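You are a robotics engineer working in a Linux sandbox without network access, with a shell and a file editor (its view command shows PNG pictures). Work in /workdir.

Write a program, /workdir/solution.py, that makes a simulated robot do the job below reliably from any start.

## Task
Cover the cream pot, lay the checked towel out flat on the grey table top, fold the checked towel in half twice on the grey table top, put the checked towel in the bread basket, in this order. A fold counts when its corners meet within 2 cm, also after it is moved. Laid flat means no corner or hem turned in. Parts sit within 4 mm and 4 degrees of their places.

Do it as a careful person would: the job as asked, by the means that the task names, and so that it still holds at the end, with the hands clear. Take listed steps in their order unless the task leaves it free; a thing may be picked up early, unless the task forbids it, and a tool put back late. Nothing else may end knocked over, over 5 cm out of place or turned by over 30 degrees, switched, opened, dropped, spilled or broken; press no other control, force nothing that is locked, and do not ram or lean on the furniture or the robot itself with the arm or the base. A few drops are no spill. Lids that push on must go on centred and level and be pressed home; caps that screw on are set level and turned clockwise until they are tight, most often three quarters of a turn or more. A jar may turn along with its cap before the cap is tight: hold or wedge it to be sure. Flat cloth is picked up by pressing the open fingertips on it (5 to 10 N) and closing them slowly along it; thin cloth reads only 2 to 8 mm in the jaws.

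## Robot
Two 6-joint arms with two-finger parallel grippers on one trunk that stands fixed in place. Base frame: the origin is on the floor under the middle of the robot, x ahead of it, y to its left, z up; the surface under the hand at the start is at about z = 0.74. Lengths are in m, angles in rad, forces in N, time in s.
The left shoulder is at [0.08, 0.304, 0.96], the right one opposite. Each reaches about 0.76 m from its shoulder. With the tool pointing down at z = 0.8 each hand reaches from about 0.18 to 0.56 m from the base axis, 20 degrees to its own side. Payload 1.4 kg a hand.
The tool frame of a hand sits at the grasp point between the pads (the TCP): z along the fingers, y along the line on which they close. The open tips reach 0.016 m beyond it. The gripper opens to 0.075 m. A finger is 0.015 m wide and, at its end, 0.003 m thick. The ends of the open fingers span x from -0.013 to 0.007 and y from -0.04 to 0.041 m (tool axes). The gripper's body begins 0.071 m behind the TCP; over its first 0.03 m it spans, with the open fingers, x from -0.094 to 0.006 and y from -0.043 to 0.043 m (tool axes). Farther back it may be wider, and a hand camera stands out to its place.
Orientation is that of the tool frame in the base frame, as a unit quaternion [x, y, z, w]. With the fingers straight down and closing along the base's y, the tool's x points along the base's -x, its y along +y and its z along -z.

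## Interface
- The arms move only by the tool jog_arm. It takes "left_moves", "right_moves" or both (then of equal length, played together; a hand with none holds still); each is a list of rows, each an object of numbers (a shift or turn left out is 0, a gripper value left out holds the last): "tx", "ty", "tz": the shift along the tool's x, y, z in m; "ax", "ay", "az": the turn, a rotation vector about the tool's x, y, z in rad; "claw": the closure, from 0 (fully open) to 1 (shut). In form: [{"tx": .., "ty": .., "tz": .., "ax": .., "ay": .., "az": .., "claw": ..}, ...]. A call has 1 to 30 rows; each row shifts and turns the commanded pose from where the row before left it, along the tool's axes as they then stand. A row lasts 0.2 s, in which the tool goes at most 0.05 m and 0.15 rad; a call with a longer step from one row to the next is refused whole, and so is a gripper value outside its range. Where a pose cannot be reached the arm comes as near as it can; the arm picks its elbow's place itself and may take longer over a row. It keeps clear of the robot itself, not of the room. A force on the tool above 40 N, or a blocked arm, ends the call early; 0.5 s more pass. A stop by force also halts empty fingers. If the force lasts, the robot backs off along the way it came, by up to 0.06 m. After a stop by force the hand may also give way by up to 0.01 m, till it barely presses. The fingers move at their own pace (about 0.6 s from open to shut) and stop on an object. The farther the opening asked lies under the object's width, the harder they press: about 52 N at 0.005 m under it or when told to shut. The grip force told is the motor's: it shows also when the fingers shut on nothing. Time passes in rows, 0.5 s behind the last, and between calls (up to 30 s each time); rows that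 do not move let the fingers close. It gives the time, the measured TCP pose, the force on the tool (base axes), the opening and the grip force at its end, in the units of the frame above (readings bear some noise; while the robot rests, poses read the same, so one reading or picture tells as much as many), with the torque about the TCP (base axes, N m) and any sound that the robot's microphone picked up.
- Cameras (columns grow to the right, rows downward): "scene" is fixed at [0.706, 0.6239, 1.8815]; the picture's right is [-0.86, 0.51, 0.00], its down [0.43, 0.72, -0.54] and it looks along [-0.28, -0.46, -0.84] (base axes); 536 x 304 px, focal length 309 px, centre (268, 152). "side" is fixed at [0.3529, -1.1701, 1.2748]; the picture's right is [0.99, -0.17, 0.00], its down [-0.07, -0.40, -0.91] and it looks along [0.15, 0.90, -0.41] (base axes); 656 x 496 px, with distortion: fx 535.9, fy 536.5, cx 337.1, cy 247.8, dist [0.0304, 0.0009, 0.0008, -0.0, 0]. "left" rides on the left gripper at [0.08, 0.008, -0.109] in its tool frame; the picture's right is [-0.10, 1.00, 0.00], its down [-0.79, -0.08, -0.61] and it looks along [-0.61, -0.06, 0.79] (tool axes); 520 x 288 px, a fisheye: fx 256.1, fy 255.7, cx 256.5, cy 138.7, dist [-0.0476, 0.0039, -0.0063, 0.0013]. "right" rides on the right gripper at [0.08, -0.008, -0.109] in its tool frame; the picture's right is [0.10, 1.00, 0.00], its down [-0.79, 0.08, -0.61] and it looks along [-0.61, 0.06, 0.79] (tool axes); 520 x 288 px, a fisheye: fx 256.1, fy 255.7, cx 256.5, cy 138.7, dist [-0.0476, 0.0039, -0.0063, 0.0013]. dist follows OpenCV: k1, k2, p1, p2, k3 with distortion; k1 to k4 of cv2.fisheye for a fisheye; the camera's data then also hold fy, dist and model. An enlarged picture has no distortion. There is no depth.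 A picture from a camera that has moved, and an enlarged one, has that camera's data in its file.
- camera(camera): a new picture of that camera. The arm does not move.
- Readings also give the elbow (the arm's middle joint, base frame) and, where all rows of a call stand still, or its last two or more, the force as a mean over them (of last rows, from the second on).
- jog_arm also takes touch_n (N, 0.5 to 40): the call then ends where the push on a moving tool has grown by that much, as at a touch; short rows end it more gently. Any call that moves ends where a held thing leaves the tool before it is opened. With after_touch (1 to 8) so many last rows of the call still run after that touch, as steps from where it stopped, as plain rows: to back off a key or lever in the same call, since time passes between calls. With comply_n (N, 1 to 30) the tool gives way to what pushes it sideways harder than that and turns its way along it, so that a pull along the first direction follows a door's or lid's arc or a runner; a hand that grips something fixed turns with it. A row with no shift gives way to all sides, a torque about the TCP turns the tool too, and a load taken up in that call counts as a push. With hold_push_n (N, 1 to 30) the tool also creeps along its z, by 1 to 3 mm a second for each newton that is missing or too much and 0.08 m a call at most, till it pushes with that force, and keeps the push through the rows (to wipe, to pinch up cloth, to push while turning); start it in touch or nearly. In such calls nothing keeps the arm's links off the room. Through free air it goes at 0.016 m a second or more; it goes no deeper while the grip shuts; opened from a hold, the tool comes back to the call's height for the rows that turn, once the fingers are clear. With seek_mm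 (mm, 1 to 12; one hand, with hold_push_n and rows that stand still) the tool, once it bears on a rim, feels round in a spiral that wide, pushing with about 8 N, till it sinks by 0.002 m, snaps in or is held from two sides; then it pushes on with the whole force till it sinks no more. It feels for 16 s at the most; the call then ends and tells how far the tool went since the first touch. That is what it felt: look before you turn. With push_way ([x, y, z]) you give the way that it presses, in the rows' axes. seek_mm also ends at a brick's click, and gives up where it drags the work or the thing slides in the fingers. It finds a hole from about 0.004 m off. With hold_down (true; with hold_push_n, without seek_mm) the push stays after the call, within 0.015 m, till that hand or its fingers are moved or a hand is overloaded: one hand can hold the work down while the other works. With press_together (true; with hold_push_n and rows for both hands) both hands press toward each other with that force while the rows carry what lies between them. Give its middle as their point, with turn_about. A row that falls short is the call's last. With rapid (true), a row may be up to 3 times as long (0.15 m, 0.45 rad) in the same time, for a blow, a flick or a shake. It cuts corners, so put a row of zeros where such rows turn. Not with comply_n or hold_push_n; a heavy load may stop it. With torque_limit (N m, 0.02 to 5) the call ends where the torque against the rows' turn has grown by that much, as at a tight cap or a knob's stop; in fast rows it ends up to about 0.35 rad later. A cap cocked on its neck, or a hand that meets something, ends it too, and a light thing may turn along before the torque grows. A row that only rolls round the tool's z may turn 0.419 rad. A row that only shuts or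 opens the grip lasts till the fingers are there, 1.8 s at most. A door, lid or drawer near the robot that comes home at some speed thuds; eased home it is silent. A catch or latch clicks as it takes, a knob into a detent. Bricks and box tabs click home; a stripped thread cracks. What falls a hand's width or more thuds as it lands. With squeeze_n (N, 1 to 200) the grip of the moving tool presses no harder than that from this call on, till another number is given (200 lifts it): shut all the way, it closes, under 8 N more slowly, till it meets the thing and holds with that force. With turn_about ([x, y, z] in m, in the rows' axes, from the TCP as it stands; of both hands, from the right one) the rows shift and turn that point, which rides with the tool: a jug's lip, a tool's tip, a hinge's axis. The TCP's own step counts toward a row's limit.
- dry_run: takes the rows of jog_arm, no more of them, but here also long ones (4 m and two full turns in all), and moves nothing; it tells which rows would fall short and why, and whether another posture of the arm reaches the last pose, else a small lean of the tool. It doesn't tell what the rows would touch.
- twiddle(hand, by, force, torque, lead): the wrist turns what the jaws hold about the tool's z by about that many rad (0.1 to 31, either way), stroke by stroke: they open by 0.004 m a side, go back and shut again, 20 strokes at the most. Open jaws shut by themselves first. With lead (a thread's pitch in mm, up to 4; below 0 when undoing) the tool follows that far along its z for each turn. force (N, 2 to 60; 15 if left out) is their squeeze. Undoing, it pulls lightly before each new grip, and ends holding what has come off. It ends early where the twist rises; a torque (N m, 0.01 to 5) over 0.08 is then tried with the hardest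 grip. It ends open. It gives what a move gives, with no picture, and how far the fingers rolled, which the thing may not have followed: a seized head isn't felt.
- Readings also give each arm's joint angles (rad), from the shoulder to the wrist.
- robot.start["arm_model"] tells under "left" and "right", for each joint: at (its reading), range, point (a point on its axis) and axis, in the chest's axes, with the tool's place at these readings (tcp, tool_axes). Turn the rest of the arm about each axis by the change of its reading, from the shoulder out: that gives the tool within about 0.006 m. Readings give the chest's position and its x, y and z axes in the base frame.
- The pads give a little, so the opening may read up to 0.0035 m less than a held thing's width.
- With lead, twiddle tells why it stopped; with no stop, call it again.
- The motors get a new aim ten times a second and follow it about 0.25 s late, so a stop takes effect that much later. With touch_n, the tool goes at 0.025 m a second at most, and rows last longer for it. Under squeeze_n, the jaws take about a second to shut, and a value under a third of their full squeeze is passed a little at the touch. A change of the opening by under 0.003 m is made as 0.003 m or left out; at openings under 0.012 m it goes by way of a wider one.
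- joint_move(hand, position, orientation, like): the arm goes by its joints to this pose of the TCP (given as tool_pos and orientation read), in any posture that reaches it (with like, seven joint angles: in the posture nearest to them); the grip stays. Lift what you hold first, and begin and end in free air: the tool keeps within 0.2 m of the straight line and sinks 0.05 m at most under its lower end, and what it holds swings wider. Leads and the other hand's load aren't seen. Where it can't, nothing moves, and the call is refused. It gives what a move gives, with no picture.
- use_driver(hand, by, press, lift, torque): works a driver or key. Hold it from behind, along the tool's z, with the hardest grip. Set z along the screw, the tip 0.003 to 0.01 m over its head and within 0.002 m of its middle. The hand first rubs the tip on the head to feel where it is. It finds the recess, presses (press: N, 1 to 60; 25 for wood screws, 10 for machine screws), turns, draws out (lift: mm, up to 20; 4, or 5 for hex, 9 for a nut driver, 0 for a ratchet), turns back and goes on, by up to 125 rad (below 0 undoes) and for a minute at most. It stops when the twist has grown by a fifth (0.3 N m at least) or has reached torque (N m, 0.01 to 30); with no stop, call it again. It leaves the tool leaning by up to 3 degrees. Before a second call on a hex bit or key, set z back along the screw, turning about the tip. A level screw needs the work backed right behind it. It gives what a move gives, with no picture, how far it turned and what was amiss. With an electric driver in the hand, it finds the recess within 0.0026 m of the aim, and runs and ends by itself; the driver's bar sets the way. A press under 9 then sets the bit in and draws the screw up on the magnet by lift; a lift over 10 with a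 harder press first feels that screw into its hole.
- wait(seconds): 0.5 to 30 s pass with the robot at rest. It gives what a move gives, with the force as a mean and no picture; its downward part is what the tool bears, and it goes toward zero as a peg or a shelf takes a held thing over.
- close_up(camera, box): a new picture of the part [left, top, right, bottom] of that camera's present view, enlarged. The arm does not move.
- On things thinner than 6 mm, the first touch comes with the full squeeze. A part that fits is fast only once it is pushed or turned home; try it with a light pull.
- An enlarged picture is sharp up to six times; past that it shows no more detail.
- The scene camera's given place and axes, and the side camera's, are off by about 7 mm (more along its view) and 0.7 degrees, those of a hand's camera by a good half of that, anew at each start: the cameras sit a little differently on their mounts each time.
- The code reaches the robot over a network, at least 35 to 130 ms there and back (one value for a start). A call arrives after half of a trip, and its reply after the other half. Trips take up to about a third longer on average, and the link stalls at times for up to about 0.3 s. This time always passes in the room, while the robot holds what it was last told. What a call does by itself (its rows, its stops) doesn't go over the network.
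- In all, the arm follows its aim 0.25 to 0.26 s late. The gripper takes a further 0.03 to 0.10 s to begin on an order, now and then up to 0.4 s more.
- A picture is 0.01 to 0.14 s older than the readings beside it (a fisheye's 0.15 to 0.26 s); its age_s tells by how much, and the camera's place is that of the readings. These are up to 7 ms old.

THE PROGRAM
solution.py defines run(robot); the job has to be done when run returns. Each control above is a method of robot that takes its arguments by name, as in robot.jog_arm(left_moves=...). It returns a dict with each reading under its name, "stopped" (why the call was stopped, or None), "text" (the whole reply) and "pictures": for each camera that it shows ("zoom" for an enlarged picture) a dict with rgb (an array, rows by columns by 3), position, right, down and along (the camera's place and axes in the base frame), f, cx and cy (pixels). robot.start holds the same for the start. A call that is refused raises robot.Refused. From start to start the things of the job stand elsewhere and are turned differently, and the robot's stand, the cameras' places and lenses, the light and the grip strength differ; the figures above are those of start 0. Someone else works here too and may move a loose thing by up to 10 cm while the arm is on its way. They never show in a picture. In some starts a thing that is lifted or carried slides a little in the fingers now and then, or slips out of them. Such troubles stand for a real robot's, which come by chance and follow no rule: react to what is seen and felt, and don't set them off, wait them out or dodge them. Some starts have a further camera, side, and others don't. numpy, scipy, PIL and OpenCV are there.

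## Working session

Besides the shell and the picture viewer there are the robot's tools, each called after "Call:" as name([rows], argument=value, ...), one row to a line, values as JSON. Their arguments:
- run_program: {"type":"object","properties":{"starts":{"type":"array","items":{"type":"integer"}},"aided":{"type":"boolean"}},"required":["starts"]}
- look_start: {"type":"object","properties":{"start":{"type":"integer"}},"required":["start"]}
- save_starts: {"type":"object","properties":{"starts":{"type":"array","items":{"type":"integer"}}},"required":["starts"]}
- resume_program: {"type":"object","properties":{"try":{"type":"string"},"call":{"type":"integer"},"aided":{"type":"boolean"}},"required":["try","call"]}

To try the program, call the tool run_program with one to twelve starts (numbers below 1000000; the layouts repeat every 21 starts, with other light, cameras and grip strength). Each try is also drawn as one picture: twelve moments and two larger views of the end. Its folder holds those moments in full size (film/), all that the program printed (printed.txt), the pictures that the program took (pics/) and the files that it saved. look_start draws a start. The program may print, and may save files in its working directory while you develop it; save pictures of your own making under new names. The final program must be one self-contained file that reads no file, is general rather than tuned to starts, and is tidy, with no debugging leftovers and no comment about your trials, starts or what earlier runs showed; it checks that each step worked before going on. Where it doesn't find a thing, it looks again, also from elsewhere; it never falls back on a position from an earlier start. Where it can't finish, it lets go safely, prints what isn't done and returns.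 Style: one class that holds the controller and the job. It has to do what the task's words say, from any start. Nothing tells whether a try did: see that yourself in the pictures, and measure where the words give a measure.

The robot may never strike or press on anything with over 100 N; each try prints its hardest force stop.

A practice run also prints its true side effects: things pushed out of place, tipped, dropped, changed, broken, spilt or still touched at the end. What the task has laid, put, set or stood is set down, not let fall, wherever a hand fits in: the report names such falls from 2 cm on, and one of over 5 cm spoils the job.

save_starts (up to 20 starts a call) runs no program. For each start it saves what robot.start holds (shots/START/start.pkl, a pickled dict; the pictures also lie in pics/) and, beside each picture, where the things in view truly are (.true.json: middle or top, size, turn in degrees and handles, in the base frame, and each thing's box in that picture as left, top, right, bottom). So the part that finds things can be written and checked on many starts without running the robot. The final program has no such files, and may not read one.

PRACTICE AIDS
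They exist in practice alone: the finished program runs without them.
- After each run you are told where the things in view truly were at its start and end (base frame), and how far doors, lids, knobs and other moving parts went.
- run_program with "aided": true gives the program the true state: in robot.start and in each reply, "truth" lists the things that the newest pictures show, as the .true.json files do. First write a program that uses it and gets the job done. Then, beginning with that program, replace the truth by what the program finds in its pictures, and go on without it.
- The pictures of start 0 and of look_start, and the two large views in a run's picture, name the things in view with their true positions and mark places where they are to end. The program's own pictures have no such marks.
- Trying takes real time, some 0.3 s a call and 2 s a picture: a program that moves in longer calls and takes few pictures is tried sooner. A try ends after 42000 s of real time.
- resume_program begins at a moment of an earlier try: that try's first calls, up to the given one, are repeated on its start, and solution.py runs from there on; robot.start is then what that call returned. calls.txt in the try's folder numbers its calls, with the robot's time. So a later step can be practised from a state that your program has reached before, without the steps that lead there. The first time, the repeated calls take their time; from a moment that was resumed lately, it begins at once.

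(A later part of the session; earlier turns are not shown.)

```bash
cd /workdir; ls; ls src tmp | head -100; wc -l src/*; cat build.sh
```

```text
__pycache__
build.sh
dev.py
mont.py
pics
runs
shots
solution.py
src
src_010
src_013
src_015
src_016
src_023
src_old
start0
tmp
v.sh
src:
00_head.py
10_motion.py
20_camera.py
25_things.py
30_sight.py
35_lid.py
40_towel.py
50_fold.py
devtail.py

tmp:
b1.py
b2.py
ba.py
ba0.pkl
ba1.pkl
ba2.py
ba3.py
base.py
chain.py
chain2.py
cur.py
d1.py
e1.py
e2.py
e3.py
e4.py
e5.py
e6.py
e7.py
ed.py
ed1.py
ed2.py
ed3.py
ed4.py
ed5.py
f1.py
f2.py
f3.py
fl.py
g1.py
h1.py
h2.py
h3.py
j.py
k1.py
k2.py
k3.py
k4.py
k5.py
k6.py
kin0.py
kin1.py
lag.py
lay.py
lay21.py
ls_truth.py
m.png
m1.png
m2.png
o.txt
ovl.py
p1.py
p2.py
p3.py
p4.py
p5.py
p6.py
p7.py
q1.py
q2.py
q3.py
q4.py
rounds.py
sh.py
st.py
state.py
sub.py
t1.py
t2.py
t3.py
t4.py
t_cal.py
t_peak.py
truth.txt
v1.py
v2.py
v3.py
v4.py
v5.py
v6.py
var.py
y.py
z.py
  201 src/00_head.py
  179 src/10_motion.py
  136 src/20_camera.py
  140 src/25_things.py
  106 src/30_sight.py
  143 src/35_lid.py
  287 src/40_towel.py
   90 src/50_fold.py
   42 src/devtail.py
 1324 total
#!/bin/bash
cd /workdir; cat src/[0-9]*.py src/devtail.py "$@" > solution.py; python3 -m py_compile solution.py; date
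```

```bash
cd /workdir; cat src/00_head.py src/10_motion.py src/20_camera.py
```

```text
"""Cover the cream pot, lay the towel out flat, fold it twice and put it in the bread basket.

A place of a hand is six numbers: x, y, z of its fingertips, the heading (the way its camera
faces, seen from above) and the lean of the fingers toward that heading and to the left of it.
"""
import itertools
from types import SimpleNamespace

import cv2
import numpy as np
from scipy import ndimage
from scipy.optimize import least_squares
from scipy.spatial.transform import Rotation

HANDS = ("left", "right")
OTHER = {"left": "right", "right": "left"}
SIDE = {"left": 1.0, "right": -1.0}
UP = np.array([0.0, 0.0, 1.0])

# The robot.
SHOULDER = {"left": np.array([0.06, 0.3, 0.96]), "right": np.array([0.06, -0.3, 0.96])}
SHOULDER_OUT, UPPER_ARM, FOREARM, FOREARM_BEND, WRIST = 0.02, 0.264, 0.2522, 0.2402, 0.074
WRIST_TO_TCP = np.array([0.044, 0.0, 0.1663])
JOINT_LOW = np.array([-2.4, -1.4, 0.78, -1.42, -1.4, -1.95])
JOINT_HIGH = np.array([2.4, 1.95, 2.95, 1.42, 1.4, 1.95])
POINTING_DOWN = np.diag([-1.0, 1.0, -1.0])
FULL_OPENING = 0.075
FINGERTIP = np.array([0.003, 0.0, 0.016])
BULGES = np.array([[0.085, 0.0, -0.16], [0.085, 0.0, -0.11], [0.0, 0.06, -0.055], [0.0, -0.06, -0.055], [-0.044, 0.0, -0.24],
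                   [-0.094, 0.03, -0.071], [-0.094, -0.03, -0.071]])
UNDERSIDE = np.array([[x, y, z] for x, z in ((-0.094, -0.071), (-0.06, -0.065), (-0.03, -0.025), (0.0, -0.071), (0.1, -0.11))
                      for y in (-0.04, 0.0, 0.04)])
TRUNK_FRONT, TRUNK_TOP = 0.19, 0.93
WIDE_BOX = [90, 0, 430, 200]
FINGER_PEAKS = np.array([[0.0055, -0.0397, 0.016], [0.0055, 0.0397, 0.016]])

# The things.
TABLE_Z = 0.74
TOWEL_LONG, TOWEL_SHORT = 0.47, 0.33
INSET, RIDGE = 0.021, 0.033
HEAP_HANG, CORNER_HANG, LANE = 0.41, 0.555, -0.17
LEAST_SPAN, MOST_SPAN = 0.37, 0.49
BASKET_HALF, BASKET_TOP = np.array([0.1525, 0.1175]), 0.785
TABLE_HALF, BOARD_HALF = np.array([0.345, 0.595]), np.array([0.047, 0.095])
SIGNS = np.array([[1, 1], [1, -1], [-1, -1], [-1, 1]])

# The pot and its lid: rings of (radius, height) from where the two meet. A pose is x, y, z and two tilts.
POT = ((0.0365, -0.05), (0.037, -0.002), (0.036, 0.0))
LID = ((0.029, -0.007), (0.037, 0.0005), (0.0368, 0.0025), (0.011, 0.027), (0.0085, 0.03))
LID_ON_POT = POT[:1] + LID[1:]
LID_IN_HAND = ((0.011, 0.03), (0.0305, -0.007), *LID[1:3])
POT_RIM, KNOB = 0.803, 0.023

# The map of the table: a grid of points in the base frame.
CELL = 0.002
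GRID = np.stack(np.meshgrid(np.arange(0, 1, CELL), np.arange(-1, 1, CELL), indexing="ij"), -1)


def turn(vector):
    """Rotation matrix of a rotation vector."""
    return cv2.Rodrigues(np.asarray(vector, float))[0]


def turn_between(first, second):
    """Rotation vector, in the axes of the first orientation, that leads to the second."""
    return Rotation.from_matrix(first.T @ second).as_rotvec()


def norm(vectors):
    return np.linalg.norm(vectors, axis=-1)


def unit(vectors):
    return vectors / (norm(vectors)[..., None] + 1e-12)


def bearing(vector):
    return np.arctan2(vector[1], vector[0])


def way(angle):
    return np.array([np.cos(angle), np.sin(angle)])


def wrap(angle):
    return (angle + np.pi) % (2 * np.pi) - np.pi


def at_height(points, z):
    points = np.asarray(points, float)[..., :2]
    return np.concatenate([points, np.full(points.shape[:-1] + (1,), z)], -1)


def across(vector):
    return np.array([-vector[1], vector[0]])


def place_at(point, height, heading, lean=0.0, cant=0.0):
    """The place at some height over a point of the table."""
    return np.r_[point[:2], TABLE_Z + height, heading, lean, cant]


def shifted(place, step=(0, 0), rise=0.0):
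    return place + np.r_[step, rise, 0, 0, 0]


def axes_at(place):
    return turn(place[3] * UP) @ turn([place[5], -place[4], 0]) @ POINTING_DOWN


def round_body(shape, pose):
    """Points on the rings of a round thing."""
    ring = way(np.linspace(0, 2 * np.pi, 48, endpoint=False)).T
    return pose[:3] + np.array([at_height(radius * ring, z) for radius, z in shape]) @ turn([*pose[3:], 0]).T


def silhouette(view, points):
    """The pixels of a view that a convex thing with these points covers."""
    pixels = project(view, points).reshape(-1, 2).clip(-3000, 3000).astype(np.int32)
    return cv2.fillConvexPoly(np.zeros(view["rgb"].shape[:2], np.uint8), cv2.convexHull(pixels), 1) > 0


def disc(radius):
    """A round window on the map."""
    return cv2.getStructuringElement(cv2.MORPH_ELLIPSE, (2 * round(radius / CELL) + 1,) * 2)


def on_map(values, points):
    return ndimage.map_coordinates(values, np.moveaxis((points - GRID[0, 0]) / CELL, -1, 0), order=0)


def tool_pose(hand, joints):
    """Forward kinematics: position and axes of the tool."""
    swing, shoulder, elbow, pitch, sideways, roll = joints
    slopes = np.array([shoulder, shoulder + elbow - FOREARM_BEND, shoulder + elbow + pitch])
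    links = np.array([UPPER_ARM, FOREARM, WRIST])
    plane = turn(swing * UP)
    axes = plane @ turn([0, slopes[2], 0]) @ turn([-sideways, 0, 0]) @ turn(roll * UP)
    wrist = plane @ [SHOULDER_OUT + links @ np.sin(slopes), 0, links @ np.cos(slopes)]
    return SHOULDER[hand] + wrist + axes @ WRIST_TO_TCP, axes


def joint_angles(hand, position, axes):
    """Inverse kinematics; beyond its reach the arm comes out straight."""
    wrist = position - axes @ WRIST_TO_TCP - SHOULDER[hand]
    swing = bearing(wrist)
    local = turn(-swing * UP) @ axes
    slope = np.arctan2(local[0, 2], local[2, 2]) % (2 * np.pi)
    unrolled = np.array([np.cos(slope), 0, -np.sin(slope)]) @ local
    out = np.hypot(*wrist[:2]) - SHOULDER_OUT - WRIST * np.sin(slope)
    high = wrist[2] - WRIST * np.cos(slope)
    bend = np.arccos(np.clip((out**2 + high**2 - UPPER_ARM**2 - FOREARM**2) / (2 * UPPER_ARM * FOREARM), -1, 1))
    shoulder = np.arctan2(out, high) - np.arctan2(FOREARM * np.sin(bend), UPPER_ARM + FOREARM * np.cos(bend))
    elbow = bend + FOREARM_BEND
    return np.array([swing, shoulder, elbow, slope - shoulder - elbow,
                     np.arcsin(np.clip(local[1, 2], -1, 1)), -bearing(unrolled)])


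def project(view, points):
    """Pixels at which points of the room appear in a view; points behind it land far outside."""
    x, y, z = np.moveaxis((np.asarray(points, float) - view["position"]) @ view["axes"], -1, 0)
    if view.get("model") == "fisheye":
        radius = np.hypot(x, y) + 1e-9
        angle = np.minimum(np.arctan2(radius, z), 1.4)
        scale = angle * np.polyval([*view["dist"][::-1], 1], angle**2) / radius
    else:
        scale = 1 / np.maximum(z, 1e-3)
    return np.stack([view["cx"] + view["f"] * x * scale, view["cy"] + view.get("fy", view["f"]) * y * scale], -1) - 0.5


def sight_lines(view, pixels):
    """Unit directions, in the camera's axes, in which pixels look."""
    flat = (np.asarray(pixels, float) + 0.5 - [view["cx"], view["cy"]]) / [view["f"], view.get("fy", view["f"])]
    radius = norm(flat)[..., None]
    angle = np.arctan(radius)
    if view.get("model") == "fisheye":
        for _ in range(8):
            angle = radius / np.polyval([*view["dist"][::-1], 1], angle**2)
    return np.concatenate([unit(flat) * np.sin(angle), np.cos(angle)], -1)


class TowelJob:
    """The controller of both arms and the job that it does with them."""

    def __init__(self, robot):
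        self.robot = robot
        self.state = robot.start
        self.joint_error = {hand: np.zeros(6) for hand in HANDS}
        self.base_error = {hand: np.zeros(3) for hand in HANDS}
        self.aimed = {hand: self.reading(hand) for hand in HANDS}
        self.place = {hand: np.r_[position + axes @ FINGERTIP, bearing(-axes[:, 0]), 0, 0]
                      for hand, (position, axes) in self.aimed.items()}
        self.table_middle, self.table_turn, self.centre = None, 0.0, 0.0
        self.pot = self.lid = self.basket = self.basket_edge = self.board_edge = None
        self.told_mount, self.mount, self.backward = {}, {}, {}
        for hand, (position, axes) in self.aimed.items():
            picture = robot.start["pictures"][hand]
            self.told_mount[hand] = self.mount[hand] = (
                (picture["position"] - position) @ axes,
                axes.T @ np.c_[picture["right"], picture["down"], picture["along"]])

    def reading(self, hand):
        return (np.array(self.state[hand + "_tool_pos"]),
                Rotation.from_quat(self.state[hand + "_orientation"]).as_matrix())

    def opening(self, hand):
        return self.state[hand + "_grip_width"]

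    def corrected(self, hand, position, axes, sign=1):
        """The true pose for a reading of the tool or, with sign -1, the reading for a true pose."""
        shift = self.base_error[hand]
        joints = joint_angles(hand, position - shift * (sign < 0), axes)
        moved, axes = tool_pose(hand, joints + sign * self.joint_error[hand])
        return position + moved - tool_pose(hand, joints)[0] + sign * shift, axes

    def pose(self, hand):
        return self.corrected(hand, *self.reading(hand))

    def fingertips(self, hand):
        position, axes = self.pose(hand)
        return position + axes @ FINGERTIP

    def in_reach(self, hand, point, axes):
        """Whether the fingertips can be at a point with the joints in range and the hand clear of things."""
        position = point - axes @ FINGERTIP - self.base_error[hand]
        joints = joint_angles(hand, position, axes) - self.joint_error[hand]
        bulges = position + BULGES @ axes.T
        underside = np.maximum(point, [-9, -9, TABLE_Z]) + (UNDERSIDE - FINGERTIP) @ axes.T
        return bool((joints > JOINT_LOW).all() and (joints < JOINT_HIGH).all()
                    and (bulges[:, 0] + np.maximum(bulges[:, 2] - TRUNK_TOP, 0) > TRUNK_FRONT).all()
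                    and (underside[:, 2] > self.skyline(underside)).all())

    def skyline(self, points):
        """How high the covered pot and the basket's rim stand at some points, with a margin."""
        heights = np.zeros(len(points))
        if self.pot is not None and self.covered():
            heights = np.interp(norm(points[:, :2] - self.pot[:2]), [0.025, 0.05, 0.07], [0.845, 0.822, 0.7])
        if self.basket is not None:
            heights = np.maximum(heights, (abs(self.off_basket(points)) < 0.02) * (BASKET_TOP + 0.005))
        return heights

    def off_basket(self, points):
        """How far points lie outside the basket's rim, seen from above."""
        along = way(self.basket[2])
        return (abs((points[..., :2] - self.basket[:2]) @ np.c_[along, across(along)]) - BASKET_HALF).max(-1)

    def orientation(self, hand, place, slack=2.0):
        """The tool's axes at a place, tilted by up to slack outward or toward the trunk as the reach needs."""
        axes = axes_at(place)
        outward = np.r_[way(bearing(place[:2] - SHOULDER[hand][:2]) - np.pi / 2), 0]
        for extra in np.arange(0, slack + 0.01, 0.025):
            for tilted in (turn(outward * extra) @ axes, turn([0, min(extra, 0.8), 0]) @ axes):
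                if self.in_reach(hand, place[:3], tilted):
                    return tilted
        return None

    def tilt_needed(self, hand, place):
        axes = self.orientation(hand, place)
        return np.inf if axes is None else np.arccos(np.clip(-axes[2, 2], -1, 1))

    def command(self, hand, place):
        """The reading of the tool that puts the hand at a place or, too near the trunk, a little ahead of it."""
        for ahead in np.arange(6) * 0.01:
            axes = self.orientation(hand, shifted(place, (ahead, 0)))
            if axes is not None:
                return self.corrected(hand, place[:3] + [ahead, 0, 0] - axes @ FINGERTIP, axes, -1)
        raise RuntimeError(f"the {hand} hand cannot reach {place[:3].round(2)}")

    def move(self, routes, pace=0.048, claw=None, rest=0, **options):
        """Take one or both hands, in step, along lists of places."""
        routes = {hand: np.vstack([self.place[hand], route]) for hand, route in routes.items()}
        legs = np.diff(list(routes.values()), axis=1)
        counts = np.maximum(norm(legs[..., :3]) / pace, norm(legs[..., 3:]) / max(0.135, 2.8 * pace)).max(0).astype(int) + 1
        marks = np.concatenate([leg + np.arange(1, count + 1) / count for leg, count in enumerate(counts)])
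        paths = {}
        for hand, route in routes.items():
            places = np.array([np.interp(marks, range(len(route)), column) for column in route.T]).T
            paths[hand] = [self.command(hand, place) for place in places]
            paths[hand] += paths[hand][-1:] * rest
        for hand, route in routes.items():
            self.place[hand] = route[-1].copy()
        self.follow(paths, claw, **options)

    def follow(self, paths, claw=None, **options):
        """Send poses, in terms of the readings, as rows; claw is one closure or one for each pose."""
        count = len(next(iter(paths.values())))
        claws = [None] * count if claw is None else np.broadcast_to(claw, count)
        rows, stride = {hand: [] for hand in paths}, 3 if options.get("rapid") else 1
        for index in range(count):
            steps = {hand: (path[index][0] - self.aimed[hand][0], turn_between(self.aimed[hand][1], path[index][1]))
                     for hand, path in paths.items()}
            parts = int(max(max(norm(shift) / 0.0498, norm(spin) / 0.148) for shift, spin in steps.values()) / stride) + 1
            for hand, (shift, spin) in steps.items():
                for part in range(parts):
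                    step = np.r_[shift @ self.aimed[hand][1] @ turn(spin * part / parts), spin] / parts
                    row = dict(zip(("tx", "ty", "tz", "ax", "ay", "az"), step.round(6).tolist()))
                    rows[hand].append(row if claws[index] is None else {**row, "claw": float(claws[index])})
                self.aimed[hand] = paths[hand][index]
        for first in range(0, len(rows[hand]), 30):
            self.state = self.robot.jog_arm(**{hand + "_moves": rows[hand][first:first + 30] for hand in rows}, **options)
            if self.state["stopped"] or "out of reach" in self.state["text"]:
                for hand in paths:
                    self.take_stock(hand)
                raise RuntimeError(f"a move fell short ({self.state['stopped'] or 'out of reach'})")
        for hand in paths:
            if self.place[hand][2] > TABLE_Z:
                self.track(hand)

    def take_stock(self, hand):
        """Start anew from where a hand has come to rest."""
        axes = self.pose(hand)[1]
        outward = bearing(self.fingertips(hand)[:2] - SHOULDER[hand][:2])
        heading = outward + wrap(bearing(axes[:, 1]) - np.pi / 2 - outward)
        self.aimed[hand] = self.reading(hand)
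        self.place[hand] = np.r_[self.fingertips(hand), heading, np.arctan2(axes[:2, 2] @ way(heading), -axes[2, 2]), 0]

    def track(self, hand):
        """Draw the believed command toward the reading: sag and pressing set the two apart unseen."""
        position, axes = self.reading(hand)
        shift, spin = self.aimed[hand][0] - position, turn_between(axes, self.aimed[hand][1])
        self.aimed[hand] = (position + np.clip(0.8 * shift, -0.005, 0.005), axes @ turn(np.clip(0.8 * spin, -0.02, 0.02)))

    def settle(self, hands, within=0.002, tries=3):
        """Make up for the joints' friction till the hands are at their places."""
        for _ in range(tries):
            paths = {}
            for hand in hands:
                wanted, (position, axes) = self.command(hand, self.place[hand]), self.reading(hand)
                if norm(wanted[0] - position) > within:
                    paths[hand] = [(self.aimed[hand][0] + wanted[0] - position,
                                    wanted[1] @ axes.T @ self.aimed[hand][1])] * 2
            if not paths:
                return
            self.follow(paths)

    def nudge(self, steps, pace=0.012, **options):
        """Shift hands by a step each in short rows, keeping what settling has made up."""
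        shares = np.linspace(0, 1, int(max(map(norm, steps.values())) / pace) + 2)[1:]
        paths = {}
        for hand, step in steps.items():
            position, axes = self.aimed[hand]
            self.place[hand][:3] += step
            paths[hand] = [(position + share * step, axes) for share in shares]
        self.follow(paths, **options)

    def lift(self, hands, height, **options):
        self.move({hand: [shifted(self.place[hand], rise=height)] for hand in hands}, **options)

    def grip(self, hands, width, **options):
        self.follow({hand: [self.aimed[hand]] for hand in hands}, 1 - width / FULL_OPENING, **options)

    def spot(self, ahead, aside):
        """A point on the table, measured from its middle away from the robot and to the left."""
        return self.table_middle + ahead * way(self.table_turn) + aside * across(way(self.table_turn))

    def on_table(self, points):
        """The reverse of spot."""
        return (points[..., :2] - self.table_middle) @ np.c_[way(self.table_turn), across(way(self.table_turn))]

    def abreast(self, x):
        """How far ahead of the table's middle a point lies that is x ahead of the robot."""
        return self.on_table(np.array([x, 0.0]))[0]

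    def station(self, hand, ahead, aside, height, heading=None, lean=0.0):
        """A place over the table. The hand faces away from its shoulder or, as far as the wrist rolls, a given way."""
        point = self.spot(ahead, aside)
        outward = bearing(point - SHOULDER[hand][:2])
        roll = 0 if heading is None else np.clip(self.table_turn + heading - outward, -1.65, 1.65)
        return place_at(point, height, outward + roll, lean)

    def park(self, hand):
        """Take an empty hand up and out of the other's way."""
        aside = place_at([0.3, 0.42 * SIDE[hand]], 0.28, 0.3 * SIDE[hand], 0.2)
        if norm(self.place[hand] - aside) > 0.001:
            self.move({hand: [self.raised(hand), aside]}, claw=0)

    def raised(self, hand):
        """The place over a hand at which it is clear of everything on the table."""
        return shifted(self.place[hand], rise=max(TABLE_Z + 0.13 - self.place[hand][2], 0))

    # ------------------------------------------------------------------ cameras and their calibration

    def view_of(self, camera, picture):
        """A picture with its camera's pose, corrected if the camera rides on a hand."""
        view = dict(picture, camera=camera, axes=np.c_[picture["right"], picture["down"], picture["along"]])
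        if camera in HANDS:
            offset, tilt = self.told_mount[camera]
            axes = Rotation.from_matrix(view["axes"] @ tilt.T).as_matrix()
            view.update(reading=(view["position"] - axes @ offset, axes), opening=self.opening(camera))
            self.locate(view)
        return view

    def locate(self, view):
        position, axes = view["tool"] = self.corrected(view["camera"], *view["reading"])
        offset, tilt = self.mount[view["camera"]]
        view.update(position=position + axes @ offset, axes=axes @ tilt)

    def look(self, camera, box=None):
        if box is None:
            return self.view_of(camera, self.robot.camera(camera=camera)["pictures"][camera])
        return self.view_of(camera, self.robot.close_up(camera=camera, box=box)["pictures"]["zoom"])

    def look_at(self, hand, point, radius):
        """A hand's enlarged picture of what lies within a radius of a point."""
        view = dict(self.robot.start["pictures"][hand], camera=hand, reading=self.reading(hand))
        self.locate(view)
        size = np.array(view["rgb"].shape[1::-1])
        middle, half = np.clip(project(view, point[:3]), 0, size), radius * view["f"] / norm(point[:3] - view["position"])
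        return self.look(hand, np.clip([middle - half, middle + half], 0, size).astype(int).ravel().tolist())

    def regard(self, hand, point, distance, swing=0.0):
        """Point the fingers at something from a distance, so that the camera sees it clear of them."""
        for lean in np.arange(0, 1, 0.05):
            place = np.r_[point[:3], bearing(point[:2] - SHOULDER[hand][:2]) + swing, lean, 0]
            place[:3] -= distance * axes_at(place)[:, 2]
            if self.orientation(hand, place, 0.1) is not None:
                break
        self.move({hand: [self.raised(hand), place]}, claw=0, rest=2)

    @staticmethod
    def gripper_in(views):
        """What stays dark in all of a hand's views: its own gripper and the rim of the lens."""
        light = np.percentile([view["rgb"].max(2) for view in views], 80, axis=0)
        return light < 0.62 * np.median(light[:90, 130:390])

    @staticmethod
    def finger_peaks(gripper):
        """The two pixels at which the open fingers end."""
        labels = ndimage.label(gripper)[0]
        rows, columns = np.nonzero(labels[:200, 120:400] == np.bincount(labels[gripper]).argmax())
        peaks = []
        for half in (columns < 140, columns >= 140):
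            top = half & (rows <= rows[half].min() + 1)
            peaks.append([120 + columns[top].mean(), rows[half].min() - 0.5])
        return np.array(peaks)

    @staticmethod
    def matches(views, grippers):
        """Rows of two views' numbers and their sight lines to one and the same feature."""
        sift = cv2.SIFT_create(900, contrastThreshold=0.015)
        features = []
        for view in views:
            grey = cv2.resize(cv2.cvtColor(view["rgb"], cv2.COLOR_RGB2GRAY), None, fx=2, fy=2, interpolation=cv2.INTER_CUBIC)
            free = ~ndimage.binary_dilation(grippers[view["camera"]], iterations=5)
            points, marks = sift.detectAndCompute(grey, cv2.resize(free.astype(np.uint8), None, fx=2, fy=2))
            pixels = (np.array([point.pt for point in points]) - 0.75) / 2
            features.append((sight_lines(view, pixels), np.sqrt(marks / marks.sum(1, keepdims=True))))
        rows = []
        for first, second in itertools.combinations(range(len(views)), 2):
            (lines, marks), (other_lines, other_marks) = features[first], features[second]
            unlike = 1 - marks @ other_marks.T
            best, two = unlike.argmin(1), np.partition(unlike, 1, axis=1)
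            sure = np.flatnonzero((two[:, 0] < 0.52 * two[:, 1]) & (unlike.argmin(0)[best] == np.arange(len(best))))
            if len(sure) >= 8:
                rows += [np.r_[first, second, lines[k], other_lines[best[k]]] for k in sure[::len(sure) // 60 + 1]]
        return np.array(rows).reshape(-1, 8)

    def calibrate(self, views):
        """Fit the joints' zero errors and the cameras' mounts so that sight lines to a feature meet.

        Returns the number of features that agree in the end.
        """
        own = {hand: [view for view in views if view["camera"] == hand] for hand in HANDS}
        grippers = {hand: self.gripper_in(own[hand]) for hand in HANDS}
        peaks = {hand: self.finger_peaks(grippers[hand]) for hand in HANDS}
        pairs = self.matches(views, grippers)
        first, second = pairs[:, :2].astype(int).T
        spread = np.r_[0.005, 0.01, 0.01, 0.05, 0.05, 0.05, [0.02] * 3, [0.003] * 3, [0.005] * 3]

        def misses(guess):
            for hand, errors in zip(HANDS, guess.reshape(2, -1) * spread):
                self.joint_error[hand], self.base_error[hand] = errors[:6], errors[6:9]
                self.mount[hand] = self.told_mount[hand][0] + errors[9:12], self.told_mount[hand][1] @ turn(errors[12:])
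            for view in views:
                self.locate(view)
            places, axes = (np.array([view[key] for view in views]) for key in ("position", "axes"))
            one = np.einsum("nij,nj->ni", axes[first], pairs[:, 2:5])
            two = np.einsum("nij,nj->ni", axes[second], pairs[:, 5:8])
            base = unit(places[second] - places[first])
            across = np.cross(base, one)
            return (across * two).sum(1) / np.hypot(norm(across), norm(np.cross(base, two))) * views[0]["f"]

        def cost(guess, scale):
            miss = misses(guess)
            terms = [0.6 * np.sign(miss) * np.sqrt(np.log1p((miss / scale)**2)), guess]
            for hand in HANDS:
                view = own[hand][0]
                seen = project(view, view["tool"][0] + FINGER_PEAKS @ view["tool"][1].T) - peaks[hand]
                drift = np.mean([view["tool"][0] - view["reading"][0] for view in own[hand]], 0)
                terms += [3 * np.tanh(seen.ravel() / 6) * 2, drift / 0.002]
            return np.concatenate(terms)

        guess = np.zeros(2 * len(spread))
        for scale in (8, 2, 0.6):
            guess = least_squares(cost, guess, args=(scale,), max_nfev=7).x
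        return int((abs(misses(guess)) < 1).sum())

    def survey(self):
        """Look over the table from several postures with both hands, calibrate on these views and find the things."""
        views = []
        for rise in (0, 0.04, 0.08):
            for x, y, z, heading, lean in ((0.33, 0.3, 1.03, 1.2, 0), (0.3, 0.3, 1.06, -0.2, 0.25), (0.43, 0.17, 1.07, -0.5, 0.6),
                                           (0.43, 0.14, 0.93, 0.1, 0.3), (0.41, 0.33, 0.93, -0.7, 0.3), (0.29, 0.22, 0.94, -0.3, 0.35),
                                           (0.33, 0.22, 0.99, 0.1, 0), (0.35, 0.24, 1.02, -1.4, 0)):
                self.move({hand: [[x, (y + rise) * SIDE[hand], z + rise / 2, heading * SIDE[hand], lean, 0]] for hand in HANDS}, claw=0, rest=2)
                views += [self.look(hand) for hand in HANDS]
            agreeing = self.calibrate(views[-32:])
            self.note("calibrated", agreeing)
            shown = views[-16:] + [self.look("scene")]
            self.pot, self.lid = self.blue_things(views[-16:])
            if agreeing > 150 and self.find_table(shown) and self.find_basket(shown) and self.lid is not None:
                self.find_board(shown)
                self.centre = np.clip(self.on_table(np.array([0.4, 0.0]))[1], 0.26, 0.345)
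                return
        raise RuntimeError("the table, the basket or the pot is not to be seen")
```

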